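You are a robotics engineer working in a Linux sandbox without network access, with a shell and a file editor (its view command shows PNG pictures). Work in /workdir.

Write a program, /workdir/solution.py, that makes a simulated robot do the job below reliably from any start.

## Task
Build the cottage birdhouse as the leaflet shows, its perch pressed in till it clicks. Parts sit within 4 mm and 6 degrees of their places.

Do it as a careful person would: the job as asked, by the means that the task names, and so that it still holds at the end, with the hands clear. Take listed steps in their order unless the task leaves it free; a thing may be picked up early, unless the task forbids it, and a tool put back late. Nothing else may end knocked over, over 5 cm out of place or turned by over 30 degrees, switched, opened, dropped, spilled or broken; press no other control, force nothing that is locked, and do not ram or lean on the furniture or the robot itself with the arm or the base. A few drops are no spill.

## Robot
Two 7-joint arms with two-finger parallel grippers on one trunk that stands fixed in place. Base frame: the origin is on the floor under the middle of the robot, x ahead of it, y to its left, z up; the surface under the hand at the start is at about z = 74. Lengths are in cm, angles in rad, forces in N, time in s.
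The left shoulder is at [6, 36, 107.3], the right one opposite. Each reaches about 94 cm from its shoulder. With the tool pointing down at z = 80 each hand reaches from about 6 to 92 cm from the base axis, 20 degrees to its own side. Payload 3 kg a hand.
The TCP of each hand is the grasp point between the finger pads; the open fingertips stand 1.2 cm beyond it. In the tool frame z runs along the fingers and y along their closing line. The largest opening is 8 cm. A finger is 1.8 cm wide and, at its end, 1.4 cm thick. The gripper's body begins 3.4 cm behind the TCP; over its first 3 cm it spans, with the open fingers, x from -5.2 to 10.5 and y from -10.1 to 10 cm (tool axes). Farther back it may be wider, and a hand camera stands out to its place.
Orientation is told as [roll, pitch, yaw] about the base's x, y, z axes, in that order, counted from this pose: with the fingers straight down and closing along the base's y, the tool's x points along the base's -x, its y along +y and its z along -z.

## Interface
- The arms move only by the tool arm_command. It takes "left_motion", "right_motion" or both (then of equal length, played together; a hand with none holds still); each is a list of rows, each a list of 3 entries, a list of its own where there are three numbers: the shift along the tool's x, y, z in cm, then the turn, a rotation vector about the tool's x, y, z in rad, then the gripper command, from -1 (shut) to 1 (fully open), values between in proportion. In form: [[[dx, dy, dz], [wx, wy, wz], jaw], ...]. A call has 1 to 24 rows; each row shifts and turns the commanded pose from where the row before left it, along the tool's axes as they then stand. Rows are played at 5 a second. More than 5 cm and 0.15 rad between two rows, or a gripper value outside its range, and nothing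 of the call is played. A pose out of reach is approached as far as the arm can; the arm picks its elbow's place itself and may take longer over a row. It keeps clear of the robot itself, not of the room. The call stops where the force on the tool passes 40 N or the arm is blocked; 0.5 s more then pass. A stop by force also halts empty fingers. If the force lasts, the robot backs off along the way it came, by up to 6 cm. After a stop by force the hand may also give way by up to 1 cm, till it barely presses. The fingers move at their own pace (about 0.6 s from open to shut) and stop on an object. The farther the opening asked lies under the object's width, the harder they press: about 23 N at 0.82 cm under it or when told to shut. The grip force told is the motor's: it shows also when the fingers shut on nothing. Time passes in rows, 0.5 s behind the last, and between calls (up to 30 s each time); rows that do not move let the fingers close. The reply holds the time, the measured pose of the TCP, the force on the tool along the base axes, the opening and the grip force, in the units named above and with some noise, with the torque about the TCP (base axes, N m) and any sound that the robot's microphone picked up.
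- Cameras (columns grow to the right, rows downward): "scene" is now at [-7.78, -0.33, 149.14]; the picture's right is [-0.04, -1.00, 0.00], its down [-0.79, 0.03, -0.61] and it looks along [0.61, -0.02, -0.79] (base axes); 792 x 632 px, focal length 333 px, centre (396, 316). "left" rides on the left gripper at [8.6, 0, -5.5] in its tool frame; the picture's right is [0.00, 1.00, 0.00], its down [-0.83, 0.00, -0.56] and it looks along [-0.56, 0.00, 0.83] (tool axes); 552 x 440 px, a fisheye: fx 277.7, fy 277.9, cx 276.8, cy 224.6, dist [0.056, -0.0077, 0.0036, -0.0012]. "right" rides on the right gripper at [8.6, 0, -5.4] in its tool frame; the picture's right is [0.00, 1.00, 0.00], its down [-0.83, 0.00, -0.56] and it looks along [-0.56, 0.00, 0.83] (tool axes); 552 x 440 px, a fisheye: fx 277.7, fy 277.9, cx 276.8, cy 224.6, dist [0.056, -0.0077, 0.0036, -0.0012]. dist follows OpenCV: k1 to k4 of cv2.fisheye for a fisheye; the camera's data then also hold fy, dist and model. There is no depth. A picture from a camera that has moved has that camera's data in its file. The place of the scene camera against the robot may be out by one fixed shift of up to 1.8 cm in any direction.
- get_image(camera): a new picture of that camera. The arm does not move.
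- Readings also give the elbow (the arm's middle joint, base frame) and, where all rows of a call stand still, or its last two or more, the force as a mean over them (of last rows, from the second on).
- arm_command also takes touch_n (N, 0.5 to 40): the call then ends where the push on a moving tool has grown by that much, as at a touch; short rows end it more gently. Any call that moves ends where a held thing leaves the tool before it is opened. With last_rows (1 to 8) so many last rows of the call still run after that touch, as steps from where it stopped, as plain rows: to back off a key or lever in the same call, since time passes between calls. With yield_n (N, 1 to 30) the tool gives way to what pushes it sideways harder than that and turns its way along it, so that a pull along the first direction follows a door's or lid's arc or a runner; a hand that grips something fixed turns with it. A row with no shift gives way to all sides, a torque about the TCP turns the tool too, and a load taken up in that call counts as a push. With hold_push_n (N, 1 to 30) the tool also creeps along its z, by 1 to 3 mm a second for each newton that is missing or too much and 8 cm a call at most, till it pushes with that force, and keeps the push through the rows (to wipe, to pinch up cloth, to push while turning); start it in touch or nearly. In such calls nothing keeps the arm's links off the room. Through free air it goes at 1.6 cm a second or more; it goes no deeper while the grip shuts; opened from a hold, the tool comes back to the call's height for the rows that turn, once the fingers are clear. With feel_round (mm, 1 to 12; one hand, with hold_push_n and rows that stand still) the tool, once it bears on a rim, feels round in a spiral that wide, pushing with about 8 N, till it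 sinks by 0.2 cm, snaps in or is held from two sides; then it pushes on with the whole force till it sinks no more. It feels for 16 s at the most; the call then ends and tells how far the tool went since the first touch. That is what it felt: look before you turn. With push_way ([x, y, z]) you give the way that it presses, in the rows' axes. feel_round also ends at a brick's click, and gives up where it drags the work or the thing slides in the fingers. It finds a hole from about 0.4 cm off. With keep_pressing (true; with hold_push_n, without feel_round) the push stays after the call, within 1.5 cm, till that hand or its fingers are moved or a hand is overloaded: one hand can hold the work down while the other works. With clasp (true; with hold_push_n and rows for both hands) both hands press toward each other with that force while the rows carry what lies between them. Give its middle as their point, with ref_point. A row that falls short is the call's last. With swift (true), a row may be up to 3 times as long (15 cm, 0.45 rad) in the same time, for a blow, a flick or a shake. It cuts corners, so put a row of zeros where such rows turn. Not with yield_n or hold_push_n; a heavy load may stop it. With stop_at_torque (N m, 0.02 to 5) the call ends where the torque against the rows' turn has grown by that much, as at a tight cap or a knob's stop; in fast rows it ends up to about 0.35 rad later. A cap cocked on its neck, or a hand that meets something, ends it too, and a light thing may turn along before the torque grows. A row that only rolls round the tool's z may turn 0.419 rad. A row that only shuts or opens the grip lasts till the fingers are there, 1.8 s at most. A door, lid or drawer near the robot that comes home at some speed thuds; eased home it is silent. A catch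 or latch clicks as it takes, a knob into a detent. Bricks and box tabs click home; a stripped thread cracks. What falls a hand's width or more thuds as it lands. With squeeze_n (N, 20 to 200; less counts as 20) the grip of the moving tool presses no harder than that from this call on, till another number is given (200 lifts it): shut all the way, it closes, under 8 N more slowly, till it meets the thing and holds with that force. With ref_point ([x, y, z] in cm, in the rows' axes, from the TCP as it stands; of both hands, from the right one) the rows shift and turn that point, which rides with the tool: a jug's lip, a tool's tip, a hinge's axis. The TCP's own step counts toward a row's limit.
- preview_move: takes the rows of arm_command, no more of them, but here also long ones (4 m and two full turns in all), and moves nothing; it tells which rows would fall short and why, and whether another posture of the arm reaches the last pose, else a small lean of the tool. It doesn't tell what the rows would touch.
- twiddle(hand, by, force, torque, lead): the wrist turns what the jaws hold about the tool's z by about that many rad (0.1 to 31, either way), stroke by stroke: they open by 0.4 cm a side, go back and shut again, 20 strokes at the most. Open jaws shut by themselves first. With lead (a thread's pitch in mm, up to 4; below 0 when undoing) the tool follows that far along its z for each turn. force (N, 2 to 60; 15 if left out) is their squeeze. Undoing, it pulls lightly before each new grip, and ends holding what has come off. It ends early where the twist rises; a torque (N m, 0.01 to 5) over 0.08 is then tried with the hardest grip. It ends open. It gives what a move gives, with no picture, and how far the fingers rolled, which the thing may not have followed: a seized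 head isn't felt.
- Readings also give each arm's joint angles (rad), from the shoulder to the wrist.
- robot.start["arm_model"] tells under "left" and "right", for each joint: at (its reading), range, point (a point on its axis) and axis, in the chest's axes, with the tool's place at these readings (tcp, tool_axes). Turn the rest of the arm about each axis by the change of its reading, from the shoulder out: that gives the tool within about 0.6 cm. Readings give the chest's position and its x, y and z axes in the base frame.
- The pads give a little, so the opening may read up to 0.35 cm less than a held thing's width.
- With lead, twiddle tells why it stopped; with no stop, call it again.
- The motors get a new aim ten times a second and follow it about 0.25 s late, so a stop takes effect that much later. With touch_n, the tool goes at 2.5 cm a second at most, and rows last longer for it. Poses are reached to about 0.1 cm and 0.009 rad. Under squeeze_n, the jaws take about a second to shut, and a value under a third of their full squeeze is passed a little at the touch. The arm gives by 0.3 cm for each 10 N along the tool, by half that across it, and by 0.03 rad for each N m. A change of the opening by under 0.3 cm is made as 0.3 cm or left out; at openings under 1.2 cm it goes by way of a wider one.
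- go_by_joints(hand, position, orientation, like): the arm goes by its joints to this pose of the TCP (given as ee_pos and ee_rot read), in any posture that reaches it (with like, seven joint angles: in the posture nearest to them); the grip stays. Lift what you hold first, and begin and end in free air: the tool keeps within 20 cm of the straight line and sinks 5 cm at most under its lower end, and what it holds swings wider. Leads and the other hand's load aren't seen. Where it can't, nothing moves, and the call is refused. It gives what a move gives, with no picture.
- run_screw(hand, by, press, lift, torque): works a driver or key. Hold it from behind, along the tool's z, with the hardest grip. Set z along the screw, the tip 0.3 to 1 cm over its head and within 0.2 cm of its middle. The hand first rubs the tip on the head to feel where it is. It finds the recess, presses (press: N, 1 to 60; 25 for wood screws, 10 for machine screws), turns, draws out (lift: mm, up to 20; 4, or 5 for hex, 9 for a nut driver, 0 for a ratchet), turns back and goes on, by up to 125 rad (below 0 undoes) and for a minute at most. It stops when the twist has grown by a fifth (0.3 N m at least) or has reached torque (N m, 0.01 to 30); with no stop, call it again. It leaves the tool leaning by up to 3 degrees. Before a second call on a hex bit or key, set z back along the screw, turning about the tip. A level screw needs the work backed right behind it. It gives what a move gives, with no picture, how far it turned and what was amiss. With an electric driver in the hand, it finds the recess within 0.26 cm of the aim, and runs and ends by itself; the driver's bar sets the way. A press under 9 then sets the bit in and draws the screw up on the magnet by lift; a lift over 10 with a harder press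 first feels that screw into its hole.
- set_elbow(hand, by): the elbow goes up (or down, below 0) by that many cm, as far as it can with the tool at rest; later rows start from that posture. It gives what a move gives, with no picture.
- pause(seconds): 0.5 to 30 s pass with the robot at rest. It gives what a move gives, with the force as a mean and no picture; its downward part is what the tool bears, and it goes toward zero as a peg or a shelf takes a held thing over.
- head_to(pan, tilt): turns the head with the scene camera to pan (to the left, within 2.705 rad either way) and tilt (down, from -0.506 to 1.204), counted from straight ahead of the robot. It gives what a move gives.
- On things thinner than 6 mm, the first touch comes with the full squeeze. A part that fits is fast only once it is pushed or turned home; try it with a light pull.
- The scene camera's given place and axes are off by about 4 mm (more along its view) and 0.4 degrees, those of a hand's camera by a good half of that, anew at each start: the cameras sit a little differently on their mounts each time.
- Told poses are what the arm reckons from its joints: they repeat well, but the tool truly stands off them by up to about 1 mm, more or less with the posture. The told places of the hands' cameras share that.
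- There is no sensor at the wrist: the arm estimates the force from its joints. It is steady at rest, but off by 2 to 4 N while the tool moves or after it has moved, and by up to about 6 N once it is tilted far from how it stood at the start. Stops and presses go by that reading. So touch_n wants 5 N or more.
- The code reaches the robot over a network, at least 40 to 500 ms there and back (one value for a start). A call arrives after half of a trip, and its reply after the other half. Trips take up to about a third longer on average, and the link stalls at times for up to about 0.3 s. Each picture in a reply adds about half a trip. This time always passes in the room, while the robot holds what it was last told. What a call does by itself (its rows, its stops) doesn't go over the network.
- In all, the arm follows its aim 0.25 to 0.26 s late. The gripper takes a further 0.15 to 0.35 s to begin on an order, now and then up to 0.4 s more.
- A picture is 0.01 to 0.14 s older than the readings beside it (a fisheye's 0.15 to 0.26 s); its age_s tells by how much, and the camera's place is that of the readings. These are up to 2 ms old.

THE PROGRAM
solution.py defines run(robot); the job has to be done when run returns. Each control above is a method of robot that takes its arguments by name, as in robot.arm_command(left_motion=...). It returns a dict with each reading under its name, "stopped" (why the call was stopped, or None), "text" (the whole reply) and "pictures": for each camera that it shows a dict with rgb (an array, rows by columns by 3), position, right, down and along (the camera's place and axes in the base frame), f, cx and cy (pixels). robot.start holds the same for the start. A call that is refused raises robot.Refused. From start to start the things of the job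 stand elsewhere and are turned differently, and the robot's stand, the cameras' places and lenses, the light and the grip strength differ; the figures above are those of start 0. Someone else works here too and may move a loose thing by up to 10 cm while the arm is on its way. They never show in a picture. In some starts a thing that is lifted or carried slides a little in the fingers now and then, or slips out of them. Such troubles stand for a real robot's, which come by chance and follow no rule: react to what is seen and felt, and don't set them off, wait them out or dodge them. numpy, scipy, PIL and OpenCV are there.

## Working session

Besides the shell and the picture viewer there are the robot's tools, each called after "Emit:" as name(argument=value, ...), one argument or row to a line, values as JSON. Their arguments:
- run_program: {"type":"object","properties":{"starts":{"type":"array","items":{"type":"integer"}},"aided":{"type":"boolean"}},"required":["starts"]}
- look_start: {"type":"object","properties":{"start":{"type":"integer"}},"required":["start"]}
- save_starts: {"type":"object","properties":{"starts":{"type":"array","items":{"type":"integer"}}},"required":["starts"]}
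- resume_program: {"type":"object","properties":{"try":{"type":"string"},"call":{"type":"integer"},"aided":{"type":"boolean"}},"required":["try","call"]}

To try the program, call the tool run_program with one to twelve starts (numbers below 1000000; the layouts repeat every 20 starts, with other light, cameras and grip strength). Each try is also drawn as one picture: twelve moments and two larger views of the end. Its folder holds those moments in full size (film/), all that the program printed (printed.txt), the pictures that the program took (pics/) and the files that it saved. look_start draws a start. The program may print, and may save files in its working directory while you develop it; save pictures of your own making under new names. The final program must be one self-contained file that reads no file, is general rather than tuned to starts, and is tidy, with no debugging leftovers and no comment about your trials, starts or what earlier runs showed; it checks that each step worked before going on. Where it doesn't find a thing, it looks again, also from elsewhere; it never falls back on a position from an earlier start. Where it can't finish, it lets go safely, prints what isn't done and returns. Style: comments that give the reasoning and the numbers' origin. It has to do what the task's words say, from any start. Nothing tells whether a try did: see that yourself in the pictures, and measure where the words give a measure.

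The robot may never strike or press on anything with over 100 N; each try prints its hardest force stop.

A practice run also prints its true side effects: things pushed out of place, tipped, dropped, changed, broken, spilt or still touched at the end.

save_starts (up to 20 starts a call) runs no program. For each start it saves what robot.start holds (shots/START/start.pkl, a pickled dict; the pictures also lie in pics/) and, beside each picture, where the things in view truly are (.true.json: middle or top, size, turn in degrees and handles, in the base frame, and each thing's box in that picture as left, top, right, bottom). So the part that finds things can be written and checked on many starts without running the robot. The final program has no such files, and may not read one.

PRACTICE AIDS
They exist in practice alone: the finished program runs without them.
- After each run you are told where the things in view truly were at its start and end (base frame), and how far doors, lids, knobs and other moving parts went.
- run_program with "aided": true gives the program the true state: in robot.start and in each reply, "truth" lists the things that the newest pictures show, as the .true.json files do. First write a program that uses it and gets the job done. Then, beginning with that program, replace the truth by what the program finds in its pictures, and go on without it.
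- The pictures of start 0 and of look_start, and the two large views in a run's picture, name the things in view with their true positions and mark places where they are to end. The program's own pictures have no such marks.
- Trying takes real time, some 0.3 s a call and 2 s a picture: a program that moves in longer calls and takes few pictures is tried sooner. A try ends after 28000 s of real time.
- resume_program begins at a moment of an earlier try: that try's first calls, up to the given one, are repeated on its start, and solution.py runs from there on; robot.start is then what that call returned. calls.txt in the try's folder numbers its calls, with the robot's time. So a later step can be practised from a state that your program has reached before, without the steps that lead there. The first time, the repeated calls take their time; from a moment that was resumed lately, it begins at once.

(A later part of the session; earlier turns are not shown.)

```bash
cd /workdir; cat src/50_arm.py src/60_bench.py
```

```text
# ----------------------------------------------------------------------------------------------------------- arms

CAMERA = shift(8.565, 0, -5.445) @ turn(Y, -34.23 * DEG) @ turn(Z, 90 * DEG)   # a hand's camera, in the tool's frame


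def heading(T):
    """The yaw of a tool pose in the sense of tool_at, read from its closing line."""
    return np.arctan2(-T[0, 1], T[1, 1])


class Arm:
    """One arm with its hand. `aim` mirrors the commanded pose, from which the robot counts each row."""

    def __init__(self, robot, side):
        self.robot, self.side, self.reply = robot, side, robot.start
        self.sign = 1 if side == 'left' else -1
        self.aim, self.jaw = self.pose, 1.0
        self.mount = np.eye(4)               # correction of the camera's told place, found on the base
        self.load, self.width = None, 0.0    # the thing that it holds, and the opening that this leaves
        self.calibrated, self.settled = False, True
        # It waits off to its side, where its camera overlooks half the table and the scene camera sees past it.
        self.lookout = tool_at((49, 40 * self.sign, 110), 0, 22 * DEG)

    def reading(self, name):
        return np.array(self.reply[f'{self.side}_{name}'], float)

    @property
    def pose(self):
        T = shift(*self.reading('ee_pos'))
        T[:3, :3] = Rotation.from_euler('xyz', self.reading('ee_rot')).as_matrix() @ DOWN[:3, :3]
        return T

    @property
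    def opening(self):
        return round(float(self.reading('grip_width')), 1)

    def twist(self, T):
        """About how far the last joint is from the middle of its range of 164 degrees either way, and the direction
        from the shoulder to the wrist. Both come from the arm's model."""
        x, y, _ = carry(T, (0, 0, -20.7)) - [6, 36 * self.sign, 0]
        bearing = np.arctan2(y, x)
        return wrap(heading(T) - bearing + 45 * DEG * self.sign), bearing

    def way(self, A, B):
        """The straight way from A to B, as a function of the share gone, with its length and its turn. The heading
        changes for itself, so that a level thing stays level, and goes round the way that the last joint can."""
        a, b = heading(A), heading(B)
        swing = wrap(b - a)
        if abs(swing) > 30 * DEG:
            swing += 2 * np.pi * round((sum(self.twist(B)) - sum(self.twist(A)) - swing) / (2 * np.pi))
        first = turn(Z, -a) @ A
        rest = rotvec(inv(first) @ turn(Z, -b) @ B)

        def pose(share):
            T = turn(Z, a + share * swing) @ first @ turn(rest, share)
            T[:3, 3] = A[:3, 3] + share * (B[:3, 3] - A[:3, 3])
            return T

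        return pose, apart(A, B)[0], abs(swing) + np.linalg.norm(rest)

    def stations(self, A, B, length, angle):
        """Poses on the way from A to B, that much apart at the most."""
        pose, distance, swing = self.way(A, B)
        n = 1 + int(max(distance / length, swing / angle))
        return [pose(k / n) for k in range(1, n + 1)]

    def rows(self, poses):
        """One row for each pose, and the commanded pose after them."""
        rows, aim = [], self.aim
        for T in poses:
            d = inv(aim) @ T
            d = np.r_[d[:3, 3].round(2), rotvec(d).round(4)]       # the robot takes shifts in steps of 0.01 cm
            rows.append([d[:3].tolist(), d[3:].tolist(), self.jaw])
            aim = aim @ step(d)
        return {f'{self.side}_motion': rows}, aim

    def reaches(self, *poses):
        """Asks the robot whether the arm can go through these poses from where it is."""
        line = [T for A, B in zip((self.aim, *poses), poses) for T in self.stations(A, B, 100, 1.2)]
        return 'every row is in reach' in self.robot.preview_move(**self.rows(line)[0])['text']

    def play(self, poses, **options):
        """Sends one row for each pose. Returns why the call was stopped, or None."""
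        rows, aim = self.rows(poses)
        self.reply = self.robot.arm_command(**rows, **options)
        self.aim, self.settled = self.pose if self.reply['stopped'] else aim, False
        if self.load and ('left the tool' in (self.reply['stopped'] or '') or self.opening < self.width - 0.45):
            raise Dropped(f'the {self.load.name} has slipped out of the fingers')
        return self.reply['stopped']

    def glide(self, T, speed, **options):
        """Goes straight to T at `speed` cm a row at most, easing in and out. Returns why it was stopped, or None."""
        pose, distance, angle = self.way(self.aim, T)
        rows = max(distance / speed, angle / (0.032 * max(speed, 1)))
        calls = max(1, int(np.ceil(rows / 19)))
        n = int(np.ceil(rows / calls))
        pace = np.array([0.3, 0.7] + [1.0] * (n - 2) + [0.6, 0.3, 0.1] if n >= 2 else [0.5, 0.5])
        for call in range(calls):
            stopped = self.play([pose(s) for s in (call + np.cumsum(pace) / pace.sum()) / calls], **options)
            if stopped:
                return stopped
        return None

    def go(self, T, speed=4.0, slack=0.5, **options):
        """A move that has to arrive within `slack`."""
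        for _ in range(2):
            stopped = self.glide(T, speed, **options) if max(apart(self.aim, T)) > 0.005 else None
            distance, angle = apart(self.pose, T)
            if distance > 0.5 or angle > 0.05:
                self.aim = self.pose
            if stopped or distance < slack and angle < slack / 10:
                break
        if stopped or distance > slack or angle > slack / 10:
            raise Trouble(f'the {self.side} hand fell {distance:.1f} cm and {angle:.2f} rad short: {stopped}')

    def settle(self, T):
        """A fine move. The arm leaves out turns under 0.009 rad, so the last row is made a larger one."""
        self.glide(T @ turn(Z, 0.035), 1.0)
        self.play([T, T])

    def feel(self, way, length, speed, force):
        """Moves along `way` till it has gone `length` or meets `force`. Returns how much is left of that length."""
        goal = self.pose[:3, 3] + length * way
        self.glide(shift(*(length * way)) @ self.aim, speed, touch_n=force)
        return (goal - self.pose[:3, 3]) @ way

    def feel_round(self, way, force):
        """Lets the robot push along `way` and feel for a hole in a spiral, 4 mm wide."""
        self.play([self.aim] * 3, hold_push_n=force, feel_round=4, push_way=(way @ self.aim[:3, :3]).round(3).tolist())
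        self.aim = self.pose

    def heard(self, *sounds):
        return any(line.startswith('heard') and sound in line for line in self.reply['text'].split('\n') for sound in sounds)

    def set_jaws(self, opening):
        """Sets the opening, in cm, for the rows to come; 0 shuts the jaws with their full force."""
        self.jaw = float(np.clip(opening / 4 - 1, -1, 1))

    def grip(self, opening):
        self.set_jaws(opening)
        self.play([self.aim] * 4)            # the jaws take up to 0.75 s to begin and 0.6 s to travel

    def look(self):
        if not self.settled:                 # the picture is up to 0.26 s old, so the arm has to have rested that long
            self.reply = self.robot.pause(seconds=0.5)
            self.settled = True
        view = View(self.robot.get_image(camera=self.side)['pictures'][self.side])
        # The camera's axes are told more finely than the tool's, but its place may be 2 mm off the arm's reckoning.
        view.arm, view.tool = self, view.pose @ inv(CAMERA)
        view.tool[:3, 3] = self.pose[:3, 3]
        view.pose = view.tool @ CAMERA @ self.mount
        view.screens = [(fingers(self.opening), view.tool), (PALM, view.tool)]
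        return view

    def eye_on(self, point, distance, yaw, lean):
        """The tool pose from which the camera has `point` in the middle of its picture."""
        T = tool_at((0, 0, 0), yaw, lean)
        return shift(*(point - carry(T @ CAMERA, (0, 0, distance)))) @ T


# ----------------------------------------------------------------------------------------- knowing where things are

# How far a thing may be from where it is thought to be: a shift and a turn along the axes of what carries it.
LYING = (0.3, 0.3, 0.03, 0.002, 0.002, 0.03)           # on the table, it can only slide and turn
SLID = (0.3, 0.03, 0.3, 0.008, 0.04, 0.008)            # between the pads, likewise
HELD = (0.05, 0.03, 0.03, 0.008, 0.005, 0.008)         # if it has not slid, it sits much as it was gripped
SEATED = (0.05, 0.05, 0.03, 0.003, 0.003, 0.04)         # in its seat, it has only the joint's play
RACKED = (0.06, 0.04, 0.02, 0.025, 0.005, 0.008)       # the racks' slots let a part lean
KNOWN = (1e-4,) * 6


class Bench:
    """The two arms, and what is known of the things on the table."""

    def __init__(self, robot):
        self.robot, self.things = robot, []
        self.left, self.right = self.arms = Arm(robot, 'left'), Arm(robot, 'right')
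        self.base = self.table = None
        self.head_shift = np.zeros(3)        # correction of the scene camera's told place

    def every(self, shape):
        return [thing for thing in self.things if thing.shape is shape]

    def riders(self, holder):
        return [thing for thing in self.things if thing.holder is holder]

    def overview(self):
        view = View(self.robot.get_image(camera='scene')['pictures']['scene'])
        view.pose = shift(*self.head_shift) @ view.pose
        view.screens = [(shape, arm.pose) for arm in self.arms for shape in (HAND, fingers(arm.opening))]
        return view

    def seek(self, shape, views, known=()):
        """The pose of such a thing in the views, or None. What the `known` things hide is left out."""
        for view in views:
            view.search = view.search or Search(view, self.table)
            view.search.reopen([(thing.shape, thing.pose) for thing in known])
        return find(shape, [view.search for view in views])

    def lookouts(self):
        """Sets of views of the table: first from the side, then with each hand farther in and out."""
        for arm in self.arms:
            self.travel(arm, arm.lookout)
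        yield [self.overview(), self.left.look(), self.right.look()]
        for arm, x, y in ((self.right, 48, -12), (self.right, 66, -30), (self.left, 52, 15), (self.right, 44, -55)):
            self.travel(arm, tool_at((x, y, 107), 0, 25 * DEG))
            view = arm.look()
            self.travel(arm, arm.lookout)
            yield [view]

    def survey(self):
        """Finds everything on the table. Large things go first, so that their colours can't pass for small ones."""
        missing = [BASE, ROOF, WALL_RACK, POST_RACK, FENCE_RACK, LEAFLET, CAKE, FINCH, PLUG, PERCH]
        for views in self.lookouts():
            if self.table is None:
                self.set_head_right(*views)
            for shape in list(missing):
                pose = self.seek(shape, views, self.things)
                if pose is not None:
                    missing.remove(shape)
                    thing = Thing(shape, pose)
                    self.things += [thing] + [Thing(part, T, thing) for part, T in shape.stock]
            if not set(missing) - {LEAFLET}:
                self.base = self.every(BASE)[0]
                return
        raise Trouble('not found: ' + ', '.join(shape.name for shape in missing))

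    def set_head_right(self, scene, *hands):
        """The scene camera may be 2 cm off its told place. The base, as the hands see it, shows by how much."""
        pose = self.seek(BASE, hands)
        if pose is not None:
            x, support = align([(scene, BASE, [])], lambda x: [inv(shift(*x) @ scene.pose) @ pose], [1, 1, 1],
                               (10, 8, 5, 3, 2))
            if support[0] > 0.3:
                self.head_shift, scene.pose = x, shift(*x) @ scene.pose
        self.table = Search(scene).table()

    def measure(self, view, spreads, reaches=(6, 4, 2, 2)):
        """Fits things to a view; `spreads` maps each to how far off it may be. What rides on a thing goes with it.
        Returns for each the share of its edges that the picture bears out, and its new pose in its holder."""
        things = list(spreads)
        frames = [np.eye(4) if thing.holder in self.arms else
                  shift(*carry(thing.local, (0, 0, 0) if thing.holder else thing.shape.middle)) for thing in things]

        def local(thing, x):
            if thing not in spreads:
                return thing.local
            k = things.index(thing)
            return frames[k] @ step(x[6 * k:6 * k + 6]) @ inv(frames[k]) @ thing.local

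        def pose(thing, x):
            if thing.holder in self.arms:
                return (view.tool if thing.holder is view.arm else thing.holder.pose) @ local(thing, x)
            return local(thing, x) if thing.holder is None else pose(thing.holder, x) @ local(thing, x)

        eye, still = view.pose[:3, 3], np.zeros(6 * len(things))
        subjects = [(view, thing.shape, view.screens + [
            (other.shape, pose(other, still)) for other in self.things if other is not thing and
            np.linalg.norm(other.middle - eye) - other.shape.radius < np.linalg.norm(thing.middle - eye) +
            thing.shape.radius]) for thing in things]
        x, support = align(subjects, lambda x: [inv(view.pose) @ pose(thing, x) for thing in things],
                           np.concatenate(list(spreads.values())), reaches)
        dbg('fit', getattr(view, 'n', ''), *[f'| {t.name} {s:.2f} ' + ' '.join('%.2f' % v for v in x[6 * k:6 * k + 3]) + ' r ' + ' '.join('%d' % (1e3 * v) for v in x[6 * k + 3:6 * k + 6]) for k, (t, s) in enumerate(zip(things, support)) if spreads[t] is not KNOWN and (k < 2 or len(things) < 5 or s < .6)])  #dbg
        return {thing: (support[k], local(thing, x)) for k, thing in enumerate(things)}

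    def locate(self, view, thing):
        """Measures a thing that lies on the table, first as one with what stands in it, then each part for itself.
        Returns those of them that the picture shows."""
        riders, before = self.riders(thing), thing.local
        for rider in riders:
            rider.local = rider.seat
        tries = []
        for T in [np.eye(4)] + thing.shape.mistakes:
            thing.local = levelled(thing.shape, before @ T)
            tries.append(self.measure(view, {thing: LYING, **dict.fromkeys(riders, KNOWN)}, (12, 8, 5, 3, 2)))
        fits = max(tries, key=lambda fits: fits[thing][0])
        thing.local = fits[thing][1]
        if riders:
            play = SEATED if thing is self.base else RACKED
            fits = self.measure(view, {thing: LYING, **dict.fromkeys(riders, play)}, (10, 6, 3, 2, 2))
        if max(support for support, _ in fits.values()) < 0.5:
            thing.local = before
            return []
        seen = [other for other in fits if other is thing or fits[other][0] > 0.4]
        for other in seen:
            other.local = fits[other][1]
        return seen

    def relocate(self, arm, thing):
        """Measures a thing, and its rack if it has one. If it isn't where it was, it is sought, also from elsewhere.
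        Tells whether it was found at the first look."""
        view = arm.look()
        seen = self.locate(view, thing.holder or thing)
        if thing in seen:
            return True
        lost = thing if seen else thing.holder or thing
        others = [other for other in self.things if lost not in (other, other.holder)]
        for views in itertools.chain([[view]], self.lookouts()):
            pose = self.seek(lost.shape, views, others)
            if pose is not None:
                lost.put(pose)
                return False
        raise Trouble(f'the {lost.name} is not to be found')

    def calibrate(self, arm):
        """Finds the true place of a hand's camera from views of the base that it takes from all sides."""
        views, middle = [], self.base.pose[:3, 3].copy()
        for yaw, lean, distance in ((0, 10, 36), (0, 25, 22), (60, 15, 22), (120, 15, 22), (170, 0, 28), (-60, 15, 22),
                                    (-90, -10, 28), (0, 0, 23)):
            for extra in (0, 5, 10):
                T = arm.eye_on(middle, distance + extra, -arm.sign * yaw * DEG, lean * DEG)
                if self.room(arm, T) > 2.5 and abs(arm.twist(T)[0]) < 150 * DEG and arm.reaches(T):
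                    self.travel(arm, T)
                    views.append(arm.look())
                    break
        if len(views) < 3 or not self.locate(views[0], self.base):
            raise Trouble(f'the {arm.side} camera gets no good views of the base')
        pose = levelled(BASE, self.base.pose)
        x, support = align([(view, BASE, view.screens + [(t.shape, t.pose) for t in self.things if t is not self.base])
                            for view in views],
                           lambda x: [inv(view.pose @ step(x[6:])) @ pose @ step(x[:6]) for view in views],
                           (0.5, 0.5, 0.1, 0.002, 0.002, 0.03) + (0.3,) * 3 + (0.006,) * 3, (12, 8, 5, 3, 2, 2))
        dbg('calib', arm.side, x.round(3), support.round(2))  #dbg
        if np.median(support) < 0.6:
            raise Trouble(f'the views of the {arm.side} camera do not agree')
        self.base.local, arm.mount = pose @ step(x[:6]), arm.mount @ step(x[6:])
        arm.calibrated = True

    # ----------------------------------------------------------------------------------------------- moving about

    def room(self, arm, tool, opening=None, spared=(), limit=3.0):
        """The least gap between the hand at `tool`, with what it holds, and all but the `spared` things."""
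        bodies = [(HAND, tool), (fingers(arm.opening if opening is None else opening), tool)]
        if arm.load:
            bodies += [(t.shape, tool @ inv(arm.pose) @ t.pose) for t in [arm.load] + self.riders(arm.load)]
        others = [(t.shape, t.pose) for t in self.things if t not in spared and arm not in (t.holder, t.carrier)]
        others += [(HAND, other.aim) for other in self.arms if other is not arm]
        return min([gap(*body, *other, limit) for body in bodies for other in others] +
                   [carry(tool, HAND.corners)[:, 2].min() - TABLE])

    def travel(self, arm, goal, opening=None):
        """Goes up, across at the lowest height that clears everything by 2 cm, and down to `goal`."""
        start = arm.aim
        # From high up it comes down to 8 cm over the goal on the way, as the arm reaches farther there.
        for height in np.arange(max(min(start[2, 3], goal[2, 3] + 8), goal[2, 3]), 135, 2.0):
            A, B = raised(start, max(height - start[2, 3], 0)), raised(goal, height - goal[2, 3])
            if all(self.room(arm, T, opening) > 2 for T in arm.stations(A, B, 2.5, 0.2)):
                break
        else:
            raise Trouble(f'there is no clear way for the {arm.side} hand')
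        arm.go(A, slack=1.5)
        if opening is not None:
            arm.set_jaws(opening)
        arm.go(B, slack=1.5)
        arm.go(goal)
```

```bash
cd /workdir; cat src/70_hands.py src/80_job.py
```

```text
# ------------------------------------------------------------------------------------------------- handling things

# Where a part does not go in at the measured place, it is tried beside it, by about the joint's play and then twice that.
NUDGES = [(0, 0), (0, 0)] + [(r * x, r * y) for r in (0.08, 0.16) for x, y in ((0, 1), (0, -1), (1, 0), (-1, 0))]


class Hands(Bench):
    """Picking things up, laying them down and putting them into their seats."""

    def options(self, arm, thing, pose, grasp, way=Z):
        """Yields (cost, tool pose) for each clear way to have the hand on a thing at `pose`, coming from `way`."""
        tools = [pose @ T @ grasp.tool for T in thing.shape.turns]
        for twist, tool in sorted(((abs(arm.twist(tool)[0]), tool) for tool in tools), key=lambda t: t[0]):
            if twist < 155 * DEG:
                room = min(self.room(arm, shift(*(k * way)) @ tool, grasp.opening, (thing, thing.holder, self.base), 1.5)
                           for k in (0, 2.5, 7))
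                if room > 0.25:
                    yield twist ** 2 / 2 + 3 * (1.5 - min(room, 1.5)), tool

    def plan(self, arm, thing, targets, grasps, way=Z):
        """The best way to bring a thing to one of the targets: (grasp, tool pose at the thing, at the target)."""
        plans = []
        for grasp in grasps:
            picks = list(itertools.islice(self.options(arm, thing, thing.pose, grasp), 4))
            places = [option for target in targets if picks
                      for option in itertools.islice(self.options(arm, thing, target, grasp, way), 4)]
            plans += [(grasp.cost + a + b, grasp, pick, place) for a, pick in picks for b, place in places]
        for _, grasp, pick, place in sorted(plans, key=lambda plan: plan[0])[:12]:
            if arm.reaches(raised(pick, 8), pick, raised(pick, 8), raised(place, 12), place):
                return grasp, pick, place
        return None

    def fetch(self, arm, thing, targets, grasps, way=Z):
        """Picks a thing up. Its `goal` is then the pose, of the targets and their equals, that the grip is meant for."""
        for _ in range(5):
            plan = self.plan(arm, thing, targets, grasps, way)
            if plan is None:
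                raise OutOfReach(f'there is no way to take the {thing.name}')
            grasp, pick, place = plan
            grip, expected = inv(thing.pose) @ pick, thing.pose
            self.travel(arm, raised(pick, 7), grasp.opening)
            # Only a thing that was seen just now, from straight above, and found where it should be, is reached for.
            if self.relocate(arm, thing) and np.less(apart(thing.pose, expected), (1.0, 0.15)).all():
                break
        else:
            raise Trouble(f'the {thing.name} does not stay put')
        # A part that leans in its rack is gripped as if it stood straight; the pads then straighten it.
        pick = upright(thing.pose, thing.holder.pose @ thing.seat if thing.holder else levelled(thing.shape, thing.pose)) @ grip
        arm.settle(raised(pick, 5))
        arm.go(pick, 0.6, touch_n=8)
        arm.grip(0)
        dbg('width', thing.name, arm.reading('grip_width'), arm.reading('force'), arm.reading('grip_force'))  #dbg
        if not -0.45 < arm.opening - grasp.width < 0.25:
            arm.grip(grasp.opening)
            raise Trouble(f'the jaws missed the {thing.name}')
        lift = 2.5 if thing.holder else 1.0                        # out of the rack, or just off the table
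        thing.origin = thing.holder, thing.seat if thing.holder else thing.local
        thing.local = thing.seat = inv(grip)
        thing.holder, thing.goal, arm.load, arm.width = arm, place @ inv(grip), thing, arm.opening
        arm.go(raised(arm.aim, lift), 0.6)

    def release(self, arm, holder, way=Z, length=6.0):
        """Opens by 5 mm a side, which disturbs no neighbour, and draws back."""
        arm.load.put(arm.load.pose, holder)
        arm.load = None
        arm.grip(arm.opening + 1.0)
        arm.go(shift(*(length * way)) @ arm.aim, 1.5)

    def move(self, arm, thing, targets):
        """Lays a thing down elsewhere on the table."""
        if arm.load is None:
            self.fetch(arm, thing, targets, thing.shape.handles or thing.shape.grasps)
        self.travel(arm, raised(thing.goal, 1.0) @ inv(thing.local))
        arm.feel(-Z, 1.05, 0.2, 7)
        self.release(arm, None)
        self.relocate(arm, thing)

    def sight(self, arm, also=()):
        """Measures the held part and the base in one picture, so that the camera's own errors cancel."""
        view, thing = arm.look(), arm.load
        self.base.local, thing.local = levelled(BASE, self.base.local), thing.seat
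        for other in also:
            other.local = other.seat
        fits = self.measure(view, {thing: SLID, self.base: LYING, **dict.fromkeys(also, KNOWN)}, (14, 9, 5, 3, 2))
        self.base.local, slid = levelled(BASE, fits[self.base][1]), fits[thing][1]
        # One picture tells depth poorly, so small changes in the grip are not believed in full.
        if np.linalg.norm(carry(slid, thing.shape.corners) - carry(thing.seat, thing.shape.corners), axis=1).max() > 0.25:
            thing.local = thing.seat = slid
        fits = self.measure(view, {thing: HELD, self.base: LYING, **dict.fromkeys(also, SEATED)}, (4, 3, 2, 2))
        if fits[thing][0] < 0.25 or max(fits[other][0] for other in (self.base, *also)) < 0.4:
            raise Trouble(f'the {thing.name} or the base is not where it should be')
        for other, (support, local) in fits.items():
            if support > 0.3 or other is self.base:
                other.local = local
        return view

    def line_up(self, arm, seat, tip, height, way, also=()):
        """Brings the held part's `tip` to `height` over where it enters. `seat` gives the part's aim in the room."""
        thing = arm.load
        for attempt in range(5):
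            view = self.sight(arm, also=also)
            want, have = shift(*(height * way)) @ seat(), view.tool @ thing.local
            error = carry(want, tip) - carry(have, tip)
            askew = rotvec(want @ inv(have))
            dbg('line_up', error.round(3), askew.round(3))  #dbg
            across = np.linalg.norm(np.cross(error, way))
            if np.linalg.norm(askew) > 0.012 and attempt < 2:
                arm.settle(want @ inv(thing.local))
                continue
            if across > 0.025 or abs(error @ way) > 0.1:
                arm.glide(shift(*error) @ arm.aim, 0.8)
            if across < 0.15:
                return
        raise Trouble(f'the {thing.name} will not line up')

    def insert(self, arm, seat, depth, hosts=()):
        """Puts the held part down into its seat, which is `depth` deep. `hosts` are the parts that take it, if not the
        base: the two posts for a wall, the roof for the finch."""
        thing = arm.load
        tip = (0, 0, thing.shape.corners[:, 2].min())

        def aim():
            if len(hosts) != 2:
                return hosts[0].pose @ inv(hosts[0].seat) @ seat if hosts else self.base.pose @ seat
            a, b = (carry(post.pose, (0, 0, POST_TOP)) for post in hosts)
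            yaw = yaw_of(self.base.pose @ seat)
            return flat(*(a + b)[:2] / 2, self.base.pose[2, 3], yaw + wrap(np.arctan2(*(b - a)[1::-1]) - yaw, np.pi))

        self.travel(arm, raised(self.base.pose @ seat, depth + 2.5) @ inv(thing.local))
        self.sight(arm, hosts)
        arm.settle(raised(aim(), depth + 0.4) @ inv(thing.local))
        first = min(depth, 1.6)
        for x, y in NUDGES:
            self.line_up(arm, lambda: aim() @ shift(x, y), tip, depth + 0.4, Z, hosts)
            left = arm.feel(-Z, first + 0.5, 0.12, 7)
            dbg('left', round(left, 2), arm.reading('force'))  #dbg
            if left < 0.4:
                break
            arm.go(raised(arm.aim, first + 0.5 - left), 0.5)
        else:
            raise Trouble(f'the {thing.name} does not go in')
        if depth > first:
            left = arm.feel(-Z, depth - first + left - 0.5, 0.4, 8)
            left = arm.feel(-Z, 0.5 + left, 0.12, 7)
            dbg('left', round(left, 2), arm.reading('force'))  #dbg
        self.release(arm, self.base)
        dbg('rel', (inv(seat) @ thing.local)[:3, 3])  #dbg

    def confirm(self, arm, thing, seat):
        """Looks whether a part that has left the hand sits in its seat. If not, it will be sought where it came from."""
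        thing.holder, thing.local, thing.seat, arm.load = self.base, seat, seat, None
        if thing not in self.locate(arm.look(), self.base):
            thing.holder, thing.seat = thing.origin
            thing.local = thing.seat
            raise Trouble(f'the {thing.name} is not in its place')


# --------------------------------------------------------------------------------------------------------- the job

# A step of the leaflet: the hand that does it, the part, its seat on the base, and how far it goes down into that.
Step = collections.namedtuple('Step', 'side shape seat depth')
ENTRANCE_SEAT, ROOF_SEAT = flat(0, -2.5, 0), HOUSE @ shift(z=PEAK + ROOF_THICK)
STEPS = [Step('right', CAKE, raised(CAKE_HOLE, -WELL), WELL), Step('right', PLUG, raised(HOUSE, -WELL), WELL),
         *[Step('left', POST, socket, TENON) for socket in SOCKETS], Step('left', GABLE, flat(0, 7.5, 0), POST_TOP),
         *[Step('left', WINDOW, flat(x, 2.5, 0, 90 * DEG), POST_TOP) for x in (5.5, -5.5)],
         Step('left', ENTRANCE, ENTRANCE_SEAT, POST_TOP), Step('right', PERCH, ENTRANCE_SEAT @ BOSS, PERCH_TENON),
         *[Step('right', FENCE, raised(slot, -SLOT_DEPTH), SLOT_DEPTH) for slot in SLOTS],
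         Step('right', ROOF, ROOF_SEAT, 1.6), Step('right', FINCH, ROOF_SEAT, PEG)]
SMALL = (CAKE, PLUG, PERCH, FINCH)           # the parts that lie about loose and are easily moved out of the way
# While the perch is pressed in, the open fingers of the other hand stand behind the rear posts, at about its height.
BACKING = tool_at((0, 10.0, 8.5), 90 * DEG, 20 * DEG)


class Job(Hands):
    """The steps of the leaflet."""

    clicked = False                          # whether the perch was heard to click

    def loose(self, shape):
        return [thing for thing in self.every(shape) if thing.holder is not self.base]

    def targets(self, task):
        """Where a step's part is to go, and from which side."""
        return [self.base.pose @ task.seat], -self.base.pose[:3, 1] if task.shape is PERCH else Z

    def fits(self, thing, pose, room, spared=()):
        """Would the thing lie on the table at this pose, with that much room round it?"""
        return within(carry(pose, thing.shape.corners)[:, :2], self.table, 2.5) and all(
            gap(thing.shape, pose, other.shape, other.pose, room) >= room
            for other in self.things if other is not thing and other.shape not in spared)

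    def rehearse(self, site):
        """Goes through the job in thought, with the base at `site`. Returns the small parts that would first have to
        be moved, or None if the hands would lack room in any case."""
        before, everything = [(thing, thing.local, thing.holder) for thing in self.things], self.things
        blocking = [t for t in everything if t.shape in SMALL and gap(BASE, site, t.shape, t.pose, 1.5) < 1.5]
        self.base.local, self.things = site, [thing for thing in everything if thing not in blocking]
        try:
            for task in STEPS:
                arm, (targets, way) = getattr(self, task.side), self.targets(task)
                things = [t for t in everything if t.shape is task.shape and t.holder is not self.base]
                grasps = [grasp for grasp in task.shape.grasps
                          if any(any(self.options(arm, things[0], T, grasp, way)) for T in targets)]
                if not grasps or task.shape is PERCH and self.room(self.left, site @ BACKING, 8, self.riders(self.base)) < 1.5:
                    return None
                thing = next((t for t in things for grasp in grasps if any(self.options(arm, t, t.pose, grasp))), None)
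                if thing is None and task.shape not in SMALL:
                    return None
                if thing is None and things[0] not in blocking:
                    blocking.append(things[0])
                thing = thing or things[0]
                thing.local, thing.holder = task.seat, self.base
                self.things += [thing] * (thing not in self.things)
            return blocking
        finally:
            self.things = everything
            for thing, local, holder in before:
                thing.local, thing.holder = local, holder

    def choose_site(self):
        """The perch goes in from the front, so the base has to face the robot, where both arms reach well: that is
        round x = 54, y = -3, and no farther out than the left hand can back the house. Returns site and blockers."""
        here = levelled(BASE, self.base.pose)
        sites = [here] + [flat(x, y, here[2, 3], yaw * DEG) for x in range(44, 68, 2) for y in range(-24, 14, 2)
                          for yaw in (-90, -102, -78)]
        ranked = []
        for site in sites:
            x, y, askew = *site[:2, 3], abs(wrap(yaw_of(site) + 90 * DEG))
            if askew < 16 * DEG and np.hypot(x + 11, y - 36) < 80 and self.fits(self.base, site, 1.5, SMALL):
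                ranked.append((np.hypot(x - 54, y + 3) / 5 + askew / (8 * DEG) + (site is not here), site))
        best, cost = None, np.inf
        for price, site in sorted(ranked, key=lambda r: r[0]):
            # Moving a part aside counts as much as 10 cm off the best place.
            if price + 2 * sum(gap(BASE, site, t.shape, t.pose, 1.5) < 1.5 for t in self.things if t.shape in SMALL) < cost:
                blocking = self.rehearse(site)
                if blocking is not None and price + 2 * len(blocking) < cost:
                    best, cost = (site, blocking), price + 2 * len(blocking)
        if best is None:
            raise Trouble('there is no room for the house')
        return best

    def set_aside(self, thing, site):
        """Lays a small part where it is in nobody's way, and can be taken again when the house stands at `site`."""
        arm, house = self.right, Thing(HOUSE_SPACE, site)
        rest = levelled(thing.shape, thing.pose)
        spots = [flat(x, y, 0, yaw * DEG) @ shift(*-rest[:2, 3]) @ rest for x in range(34, 72, 3)
                 for y in range(-62, 10, 3) for yaw in (0, 45, -45, 90, -90, 135, -135, 180)]
        spots.sort(key=lambda T: apart(T, rest)[0] / 10 + apart(T, rest)[1] + min(
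            abs(arm.twist(T @ U @ grasp.tool)[0]) for U in thing.shape.turns for grasp in thing.shape.grasps) ** 2)
        self.things.append(house)
        good = list(itertools.islice((T for T in spots if self.fits(thing, T, 3.0) and any(
            any(self.options(arm, thing, T, grasp)) for grasp in thing.shape.grasps)), 6))
        self.things.remove(house)
        self.move(arm, thing, good)

    def place_base(self):
        site, blocking = self.choose_site()
        if not self.right.calibrated:
            self.calibrate(self.right)
        dbg('site', site[:2, 3], round(yaw_of(site) / DEG), [t.name for t in blocking])  #dbg
        for thing in blocking:
            self.set_aside(thing, site)
        for _ in range(4):
            distance, angle = apart(self.base.pose, site)
            if distance < 0.8 and angle < 4 * DEG:
                return
            try:
                self.move(self.right, self.base, [site])
            except OutOfReach:               # the wrist can't do a half turn in one go; the base is square enough for two
                self.move(self.right, self.base, [site @ T for T in QUARTER_TURNS[1::2]])
        raise Trouble('the base does not get to its place')

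    def fit(self, task):
        """Does one step of the leaflet."""
        arm = getattr(self, task.side)
        other = self.left if arm is self.right else self.right
        self.travel(other, other.lookout)
        if not arm.calibrated:
            self.calibrate(arm)
        targets, way = self.targets(task)
        if arm.load is None:
            things = self.loose(task.shape)
            thing = next((t for t in things if self.plan(arm, t, targets, t.shape.grasps, way)), things[0])
            try:
                self.fetch(arm, thing, targets, thing.shape.grasps, way)
            except OutOfReach:
                if thing.holder is None and thing.shape.handles:
                    self.set_aside(thing, self.base.pose)
                raise
        thing = arm.load
        seat = min((task.seat @ T for T in thing.shape.turns), key=lambda T: apart(self.base.pose @ T, thing.goal)[1])
        hosts = self.every(ROOF) if task.shape is FINCH else [
            post for post in self.every(POST) if task.depth == POST_TOP and apart(post.seat, seat)[0] < 6]
        try:
            if task.shape is PERCH:
                self.press_perch()
            else:
                self.insert(arm, seat, task.depth, hosts)
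        except Dropped as trouble:           # it may have dropped right into its seat
            print(trouble)
        self.confirm(arm, thing, seat)

    def press_perch(self):
        """The house slides at 8 N and the perch takes up to 25 N, so the left hand stands behind the house."""
        left, right, wall = self.left, self.right, self.every(ENTRANCE)[0]
        self.travel(left, self.base.pose @ shift(0, 1.5, 8) @ BACKING, 8)
        if not self.relocate(left, self.base):
            raise Trouble('the house has been moved')
        out = -self.base.pose[:3, 1]
        try:
            left.go(self.base.pose @ shift(0, 1.0, 0) @ BACKING, 0.6, touch_n=7)
            left.go(self.base.pose @ BACKING, 0.3)
            self.enter_boss(right, wall, out)
            # Steps of 2 mm add about 5 N each. The robot would stop by itself at 40 N.
            rest = right.reading('force') @ out - 7
            for _ in range(14):
                if right.heard('snap', 'click') or right.reading('force') @ out - rest > 32:
                    break
                right.glide(shift(*(-0.2 * out)) @ right.aim, 0.2)
                dbg('press', right.pose[:3, 3], right.reading('force'), left.reading('force'), right.opening)  #dbg
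            if not right.heard('snap', 'click'):
                right.feel_round(-out, 30)
            self.clicked = right.heard('snap', 'click')
            # It is let go where it is: any pull on a perch that is fast would take the wall along.
            right.glide(shift(*(0.3 * out)) @ right.pose, 0.2)
            self.release(right, self.base, out, 3)
        finally:
            left.glide(shift(*(-1.0 * out)) @ left.aim, 0.5)
            left.glide(raised(left.aim, 12), 2.0)

    def enter_boss(self, arm, wall, out):
        """Brings the perch's tenon into its hole, as far as it goes with a light push."""
        perch, start = arm.load, PERCH_TENON + 0.3
        self.travel(arm, shift(*(3 * out)) @ wall.pose @ BOSS @ inv(perch.local))
        self.sight(arm, [wall])
        arm.settle(shift(*(start * out)) @ wall.pose @ BOSS @ inv(perch.local))
        for attempt, (x, z) in enumerate(NUDGES[1:]):
            self.line_up(arm, lambda: wall.pose @ BOSS @ shift(x, 0, z), (0, PERCH_TENON, 0), start, out, [wall])
            before = arm.aim
            if arm.feel(-out, start + 0.3, 0.1, 7) > 0.6 and attempt % 3 == 2:
                arm.feel_round(-out, 9)
            if arm.heard('snap', 'click'):
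                return
            # The house may have slid, so the picture has to tell how far the tenon is in.
            self.base.local = self.measure(arm.look(), {self.base: LYING}, (12, 8, 5, 3, 2))[self.base][1]
            dbg('perch', (inv(wall.pose @ BOSS) @ perch.pose)[:3, 3], arm.reading('force'))  #dbg
            if (inv(wall.pose @ BOSS) @ perch.pose)[1, 3] > -0.4:
                return
            arm.glide(before, 0.4)
        arm.go(shift(*(2 * out)) @ arm.aim, 1.0)
        raise Trouble('the perch does not find its hole')

    def steps(self):
        counts = collections.Counter()
        steps = [('survey', self.survey), ('base', self.place_base)]
        for task in STEPS:
            counts[task.shape] += 1
            number = str(counts[task.shape]) if sum(s.shape is task.shape for s in STEPS) > 1 else ''
            steps.append((f'{task.shape.name} {number}'.strip(), functools.partial(self.fit, task)))
        return steps

    def recover(self):
        """After a trouble: what has slipped out is taken to be back where it came from, and the hands are raised."""
        for arm in self.arms:
            thing = arm.load
            if thing and arm.opening < arm.width - 0.45:
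                (thing.holder, thing.seat), arm.load = thing.origin, None
                thing.local = thing.seat
            if arm.pose[2, 3] < TABLE + 25:
                arm.glide(raised(arm.aim, 5), 1.0, touch_n=10)

    def work(self, steps):
        for k, (name, action) in enumerate(steps):
            for _ in range(4):
                try:
                    action()
                    break
                except (Trouble, self.robot.Refused) as trouble:
                    print(f'{name}: {trouble}')
                    self.recover()
            else:
                print('Not done:', ', '.join(name for name, _ in steps[k:]))
                return
```

```bash
cd /workdir; cat dev/hook.py dev/mk.py dev/tools.py dev/sum.sh dev/log.sh dev/ed.py build.sh; ls runs
```

```text
# ---- development hook: records every view, saves the state after each step, resumes
import pickle as _pk, base64 as _b64, traceback as _tb, time as _time
_LOG = []
_SHAPES = {s.name: s for s in globals().values() if isinstance(s, Shape)}
_JOB = []
def _state(job):
    ix = lambda h: None if h is None else h.side if isinstance(h, Arm) else job.things.index(h)
    extra = {k: v for k, v in job.__dict__.items() if k not in ('robot', 'things', 'left', 'right', 'arms', 'base') and not callable(v)}
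    return dict(things=[(t.name, t.local.copy(), ix(t.holder)) for t in job.things], extra=extra, seats=[t.seat for t in job.things],
                arms=[dict(aim=a.aim.copy(), jaw=a.jaw, calibrated=a.calibrated, width=a.width, mount=a.mount, load=ix(a.load)) for a in job.arms])
def _restore(job, st):
    job.things = [Thing(_SHAPES[n], T) for n, T, _ in st['things']]
    ob = lambda h: None if h is None else getattr(job, h) if isinstance(h, str) else job.things[h]
    for t, (_, _, h) in zip(job.things, st['things']): t.holder = ob(h)
    for t, T in zip(job.things, st.get('seats', ())): t.seat = T
    for a, d in zip(job.arms, st['arms']): a.__dict__.update(d, load=ob(d['load']))
    job.__dict__.update(st['extra']); job.base = (job.every(BASE) or [None])[0]
class _Robot:
    def __init__(s, r): s.r, s.n, s.start, s.last = r, 0, r.start, r.start
    def __getattr__(s, k):
        if k == 'Refused': return s.r.Refused
        def f(**a):
            s.n += 1; s.last = getattr(s.r, k)(**a)
            if k == 'get_image': s.image = s.last
            t = s.last.get('text', '')
            if s.last.get('stopped') or 'sound' in t.lower() or 'heard' in t.lower():
                dbg('call', s.n, k, 'stopped:', s.last.get('stopped'), '|', [l[:150] for l in t.split('\n') if ('sound' in l.lower() or 'heard' in l.lower()) and 'truth' not in l])
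            return s.last
        return f
_look0 = Arm.look
def _look(self):
    v = _look0(self); r = self.robot.image
    v.n = len(_LOG); v.truth = r.get('truth')
    _LOG.append(dict(side=self.side, pic={k: x for k, x in r['pictures'][self.side].items() if k != 'rgb'}, opening=self.opening, mount=self.mount,
                     aim=self.aim, pose=self.pose, call=self.robot.n, state=_state(_JOB[0]) if _JOB else None))
    return v
Arm.look = _look
def _save(): _pk.dump(_LOG, open('views.pkl', 'wb'))
np.set_printoptions(precision=3, suppress=True, linewidth=160)
_FROM, _TO, _STATE, _CALL0 = None, None, None, 0
def _dev_run(robot):
    robot = _Robot(robot)
    robot.n = _CALL0
    job = Job(robot); _JOB.append(job); states = {}
    if _STATE: _restore(job, _pk.loads(_b64.b64decode(_STATE)))
    steps = job.steps(); names = [n for n, _ in steps]
    ix = lambda k: [i for i, n in enumerate(names) if k in n][0]; lo = ix(_FROM) if _FROM else 0; hi = ix(_TO) + 1 if _TO else len(names)
    def wrap_step(name, action):
        def f():
            print('==', name, 'call', robot.n, 'clock', job.left.reply['clock'], job.right.reply['clock'], 'cpu', round(_time.process_time()))
            if name not in states and robot.n:
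                job.left.reply = job.right.reply = robot.pause(seconds=0.5)
                states[name] = dict(call=robot.n, state=_state(job)); _pk.dump(states, open('states.pkl', 'wb'))
            action()
        return name, f
    try:
        steps = [wrap_step(*s) for s in steps[lo:hi]]
        if hi < len(names): steps.append(wrap_step(names[hi], lambda: None))
        if hasattr(job, 'work'): job.work(steps)
        else:
            for _, f in steps: f()
    except Exception:
        print(_tb.format_exc()[-1200:])
    finally: _save()
def run(robot): _dev_run(robot)
# mk.py [-f STEP RUNDIR] [-t STEP] [extra files]: dev build; with -f prints the call to resume from
import sys,pickle,base64,subprocess,glob
a=sys.argv[1:]; out=''
if '-f' in a:
    k=a.index('-f'); step,run=a[k+1:k+3]; del a[k:k+3]
    d=glob.glob('/workdir/runs/%s*'%run)[0]; s=[v for k,v in pickle.load(open(d+'/states.pkl','rb')).items() if step in k][0]
    out+=f'_FROM={step!r}; _CALL0={s["call"]}; _STATE={base64.b64encode(pickle.dumps(s["state"]))!r}\n'
    print('resume',d.split('/')[-1],'call',s['call'],[l for l in open(d+'/calls.txt') if l.startswith('%d '%s['call'])])
if '-t' in a:
    k=a.index('-t'); out+=f'_TO={a[k+1]!r}\n'; del a[k:k+2]
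open('/workdir/dev/_cfg.py','w').write(out)
subprocess.run(['/workdir/build.sh','dev/_cfg.py',*a])
import sys,glob,pickle,json,os,time
sys.path.insert(0,'/workdir/dev')
from geo import load,rect
from sheet import sheet
for _f in sorted(glob.glob('/workdir/src/*.py')): exec(compile(open(_f).read(),_f,'exec'))
np.set_printoptions(precision=3,suppress=True,linewidth=160)
def draw(sightings,poses=None,k=3,pad=25,gain=1.2,rot=True):
    s0=sightings[0]; uv=np.vstack([s.uv for s in sightings])
    h,w=s0.view.rgb.shape[:2]
    if len(uv)==0: uv=np.array([[0,0],[w,h]])
    x0,y0=np.maximum(uv.min(0)-pad,0).astype(int); x1,y1=np.minimum(uv.max(0)+pad,[w,h]).astype(int)
    if k>20: k=k/max(x1-x0,y1-y0)
    im=np.clip(s0.view.rgb[y0:y1,x0:x1,::-1]*gain,0,255).astype('uint8'); im=cv2.resize(im,None,fx=k,fy=k,interpolation=cv2.INTER_CUBIC)
    for i,s in enumerate(sightings):
        p=s.uv if poses is None else s.view.pixels(carry(poses[i],s.points))
        if not hasattr(s,'seen'): continue
        m=((p-s.seen)*s.normal).sum(1)
        for q,f,e in zip(p,s.found,m):
            c=(0,255,0) if f and abs(e)<.5 else (0,200,255) if f and abs(e)<1 else (0,0,255)
            cv2.circle(im,tuple(np.round(((q-[x0,y0]+.5)*k-.5)*16).astype(int)),16,c,-1,cv2.LINE_AA,4)
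    return cv2.rotate(im,cv2.ROTATE_180) if rot and s0.view.dist is not None else im
def rundir(run,start=None): return glob.glob('/workdir/runs/%03d_start%s'%(run,'*' if start is None else start))[0]
def views(run,start=None,mounts=None):
    d=rundir(run,start); L=pickle.load(open(d+'/views.pkl','rb'))
    fs=[f for f in glob.glob(d+'/pics/*.png') if 'scene' not in f and not os.path.basename(f).startswith('000')]
    fs.sort(key=lambda f:int(os.path.basename(f).split('_')[0])); fs=fs[len(fs)-len(L):] if len(fs)>len(L) else fs
    out=[]
    for l,f in zip(L,fs):
        v=View(dict(l['pic'],rgb=cv2.imread(f)[:,:,::-1])); m=l['mount'] if mounts is None else mounts[l['side']]
        v.tool=v.pose@inv(CAMERA); v.tool[:3,3]=l['pose'][:3,3]; v.pose=v.tool@CAMERA@(np.eye(4) if m is None else m); v.screens=[(fingers(round(l['opening'],1)),v.tool),(PALM,v.tool)]
        v.log=l; v.file=f; v.side=l['side']; v.n=len(out); out.append(v)
    return out
def truth(start):
    t=json.load(open(f'/workdir/shots/{start%20}/pics/000_scene.true.json'))['things']; o={}
    for x in t:
        n=x['name'].split()[-1] if 'wall' not in x['name'] else x['name'].split()[0]; c=x['centre']; F=lambda z:flat(c[0],c[1],z,x['yaw']*DEG)
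        T={'base':F(76.2),'plug':F(74),'cake':F(74),'post':F(76.1),'window':F(74.8),'gable':F(74.8),'entrance':F(74.8)@shift(0,.45,0),'fence':F(74.6),'roof':F(84),
           'finch':F(74.9)@turn(X,90*DEG)@shift(.1,0,-1.4),'perch':F(74.6)@shift(0,1.5,0)}[n]
        o.setdefault(n,[]).append(T)
    return o
def ortho(v,T,xr,yr,ppc=20,gain=1.3,tick=1):
    xs=np.arange(xr[0],xr[1],1/ppc); ys=np.arange(yr[1],yr[0],-1/ppc); XX,YY=np.meshgrid(xs,ys)
    uv=v.project(carry(T,np.stack([XX,YY,0*XX],-1))).astype('float32')
    im=np.clip(cv2.remap(v.rgb[:,:,::-1].copy(),uv[...,0],uv[...,1],cv2.INTER_CUBIC)*gain,0,255).astype('uint8')
    if tick:
        for x in np.arange(np.ceil(xr[0]/tick)*tick,xr[1],tick):
            u=int(round((x-xr[0])*ppc)); cv2.putText(im,'%g'%x,(u+1,10),0,.35,(0,255,255),1)
            for y in np.arange(np.ceil(yr[0]/tick)*tick,yr[1],tick): cv2.drawMarker(im,(u,int(round((yr[1]-y)*ppc))),(255,255,0),cv2.MARKER_CROSS,3)
        for y in np.arange(np.ceil(yr[0]/tick)*tick,yr[1],tick): cv2.putText(im,'%g'%y,(0,int(round((yr[1]-y)*ppc))-1),0,.35,(0,255,255),1)
    return im

_SHAPES={s.name:s for s in list(globals().values()) if isinstance(s,Shape)}
class FakeArm:
    def __init__(s,side,pose): s.side,s.pose,s.aim=side,pose,pose
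def bench_at(v,cls=None):
    """the job's state when view v was taken"""
    st=v.log['state']; b=(cls or Job).__new__(cls or Job)
    b.arms=b.left,b.right=[FakeArm(sd,v.tool if sd==v.side else d['aim']) for sd,d in zip(('left','right'),st['arms'])]
    b.things=[Thing(_SHAPES[n],T) for n,T,_ in st['things']]
    ob=lambda h: None if h is None else getattr(b,h) if isinstance(h,str) else b.things[h]
    for t,(_,_,h) in zip(b.things,st['things']): t.holder=ob(h)
    for t,T in zip(b.things,st.get('seats',())): t.seat=T
    for a,d in zip(b.arms,st['arms']): a.load=ob(d['load']); a.look=lambda:v
    b.__dict__.update(st['extra']); b.base=(b.every(BASE) or [None])[0]; v.arm=getattr(b,v.side)
    return b
def last(only=None,**k):
    S,P,_,_=_DBG['align']; i=[j for j in range(len(S)) if only is None or j in only]
    return draw([S[j] for j in i],[P[j] for j in i],**k)
def oldviews(run,mounts,w={'left':(0.006,-.005,-.036),'right':(-.189,-.135,.043)},opening=8.0):
    out=[]
    for f in sorted(glob.glob(rundir(run)+'/pics/*.png')):
        n=os.path.basename(f)[:-4]; side=n.split('_')[1]
        if side=='scene' or n.startswith('000'): continue
        v=View(load(run,n)); v.tool=shift(*-np.array(w[side]))@v.pose@inv(CAMERA); v.pose=v.tool@CAMERA@mounts[side]
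        v.screens=[(fingers(opening),v.tool),(PALM,v.tool)]; v.side=side; v.n=n; out.append(v)
    return out
def faces(shape,pose,vs,screens=(),spread=(.2,.2,.02,.002,.002,.03),reaches=(8,5,3,3),dist=32,show=True,sig=.15):
    """multi-view pose fit, then an offset for each face; returns pose, views used"""
    vs=[v for v in vs if np.linalg.norm(v.pose[:3,3]-carry(pose,shape.middle))<dist and v.shows(v.project(carry(pose,shape.middle)),40)]
    F=shift(*carry(pose,shape.middle)); mv=lambda x:F@step(x)@inv(F)@pose
    x,su=align([(v,shape,v.screens+list(screens)) for v in vs],lambda x:[inv(v.pose)@mv(x) for v in vs],spread,reaches)
    S,P,_,_=_DBG['align']; print(shape.name,[v.n for v in vs],x,su.round(2))
    keys={}; rows=[]
    for i,(s,T) in enumerate(zip(S,P)):
        if not len(s.points): continue
        m=s.misses(T); base=s.view.pixels(carry(T,s.points))
        for j,k in enumerate(s.k):
            if not s.found[j]: continue
            n1,n2,p=shape.face1[k],shape.face2[k],shape.points[k]; D=np.linalg.pinv(np.array([n1,n2])); r={}
            for n,d,second in ((n1,D[:,0],0),(n2,D[:,1],1)):
                key=(*(n.round(2)+0.),round(n@p,2))
                if shape.mark[k] and second and np.abs(n).max()<.999: key=('ring',round(shape.mark[k]))
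                elif 1e-3<abs(n[np.abs(n).argsort()[1]]) and len(shape.solids[0].normals)>12: key=('round',round(n@p,2))
                r[keys.setdefault(key,len(keys))]=(s.view.pixels(carry(T,p+.01*d))-base[j])@s.normal[j]/.01
            rows.append((r,m[j],s.weight[j],s.sign[j]))
    A=np.zeros((len(rows),len(keys)+1)); b=np.array([r[1] for r in rows]); w0=np.array([r[2] for r in rows])
    for i,r in enumerate(rows):
        for k,v in r[0].items(): A[i,k]=v
        A[i,-1]=r[3]
    d=np.zeros(A.shape[1]); pri=np.diag(np.r_[np.full(len(keys),sig**-2.),.1**-2])
    for sc in (3,2,1,.7,.7):
        w=w0/(1+((b+A@d)/sc)**2)**2; H=A.T@(w[:,None]*A)+pri; d=np.linalg.solve(H,-A.T@(w*b))
    sd=np.sqrt(np.diag(np.linalg.inv(H)))
    if show: print('  ',*[f'{tuple(float(q) if not isinstance(q,str) else q for q in k)}:{d[i]:+.2f}' for k,i in sorted(keys.items(),key=lambda t:str(t[0])) if sd[i]<.03],'bias %.2f'%d[-1])
    return mv(x),S,P
DBG=_DBG
if os.path.exists('/workdir/view/a.png'): os.remove('/workdir/view/a.png')
class OffRobot:
    def __init__(s,k): s.start=pickle.load(open(f'/workdir/shots/{k%20}/start.pkl','rb'))
def offline(k):
    """a Job that knows the truth of a layout; leaflet and table from the start's scene picture"""
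    r=OffRobot(k); j=Job(r); t=truth(k)
    for a in j.arms: a.aim=a.lookout; a.reaches=lambda *p:True
    ref={BASE:t['base'][0],ROOF:t['roof'][0],WALL_RACK:t['window'][1]@shift(0,3,-.8),POST_RACK:t['post'][1]@shift(0,2.9,-2.1),FENCE_RACK:t['fence'][0]@shift(0,2.6,-.6),CAKE:t['cake'][0],FINCH:t['finch'][0],PLUG:t['plug'][0],PERCH:t['perch'][0]}
    for sh,T in ref.items():
        th=Thing(sh,T); j.things+=[th]+[Thing(p,U,th) for p,U in sh.stock]
    j.base=j.things[0]; f=f'/workdir/dev/cache_leaf{k%20}.pkl'
    if not os.path.exists(f):
        sc=View(r.start['pictures']['scene']); j.set_head_right.__func__
        x,su=align([(sc,BASE,[])],lambda x:[inv(shift(*x)@sc.pose)@j.base.pose],[1,1,1],(10,8,5,3,2)); sc.pose=shift(*x)@sc.pose
        j.table=Search(sc).table(); pickle.dump((j.table,j.seek(LEAFLET,[sc],j.things)),open(f,'wb'))
    j.table,L=pickle.load(open(f,'rb'))
    if L is not None: j.things.append(Thing(LEAFLET,L))
    return j
def plan_view(j,extra=(),k=3):
    im=np.full((100*k,160*k,3),255,'uint8'); px=lambda P:np.int32(np.c_[80-P[:,1],115-P[:,0]]*k)
    cv2.rectangle(im,*map(tuple,px(j.table).tolist()),(180,200,220),-1)
    for sh,T,c in [(t.shape,t.pose,(0,0,0)) for t in j.things]+list(extra):
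        for s in sh.solids: cv2.polylines(im,[cv2.convexHull(px(carry(T,s.corners)))],True,c,1)
    return im
#!/bin/bash
# sum.sh RUNPREFIX: one line a step
for d in /workdir/runs/$1*; do echo "# $(basename $d)"; grep -v " fit \|line_up\|changed by as much\| rel \| calib\| width \| press " $d/printed.txt | sed 's/^   \. //; s/ call \([0-9]*\) clock.*/ @\1/; s/\(left [-0-9.]*\) \[.*/\1/; s/corner post/post/g; s/ wall//g; s/  */ /g; s/arm_command stopped: //; s/; the commanded pose is now the measured one//' | cut -c1-${2:-130} | tr '\n' ';' | sed 's/==/|/g'; echo; done
#!/bin/bash
# log.sh RUNPREFIX FROMSTEP [N]: compact log
f=$(ls -d /workdir/runs/$1*|head -1)/printed.txt
awk "/^== $2/{p=1} p" $f | grep -v "changed by as much" | sed 's/corner post/post/g; s/ wall//g; s/rack of the //; s/^   \. //; s/0\.\([0-9]\)/.\1/g; s/  */ /g' | cut -c1-${4:-170} | head -${3:-60}
def sub(f,a,b,n=1):
    f='/workdir/src/'+[x for x in __import__('os').listdir('/workdir/src') if x.startswith(f)][0]
    s=open(f).read(); assert s.count(a)>=1,(f,a); open(f,'w').write(s.replace(a,b,n))
def cut(f,a,z,b):
    """replace from the start of a up to (not including) z"""
    f='/workdir/src/'+[x for x in __import__('os').listdir('/workdir/src') if x.startswith(f)][0]
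    s=open(f).read(); i=s.index(a); j=len(s) if z is None else s.index(z,i); open(f,'w').write(s[:i]+b+s[j:])
#!/bin/bash
# build.sh            -> clean solution.py;  build.sh FILE... -> solution.py with dev hook and extra files
cd /workdir; if [ $# -eq 0 ]; then cat src/*.py | grep -v '#dbg' > solution.py; else cat src/*.py dev/hook.py "$@" > solution.py; fi
python3 -m py_compile solution.py && echo built; date
002_start6
003_start2
004_start2
005_start6
006_start6
007_start6
008_start6
009_start6
010_start6
011_start20
011_start21
011_start22
011_start24
011_start27
011_start29
011_start31
011_start34
011_start37
011_start38
012_start6
013_start6
014_start6
015_start6
016_start40
016_start43
017_start40
017_start43
018_start43
019_start43
020_start40
020_start43
021_start43
022_start43
```

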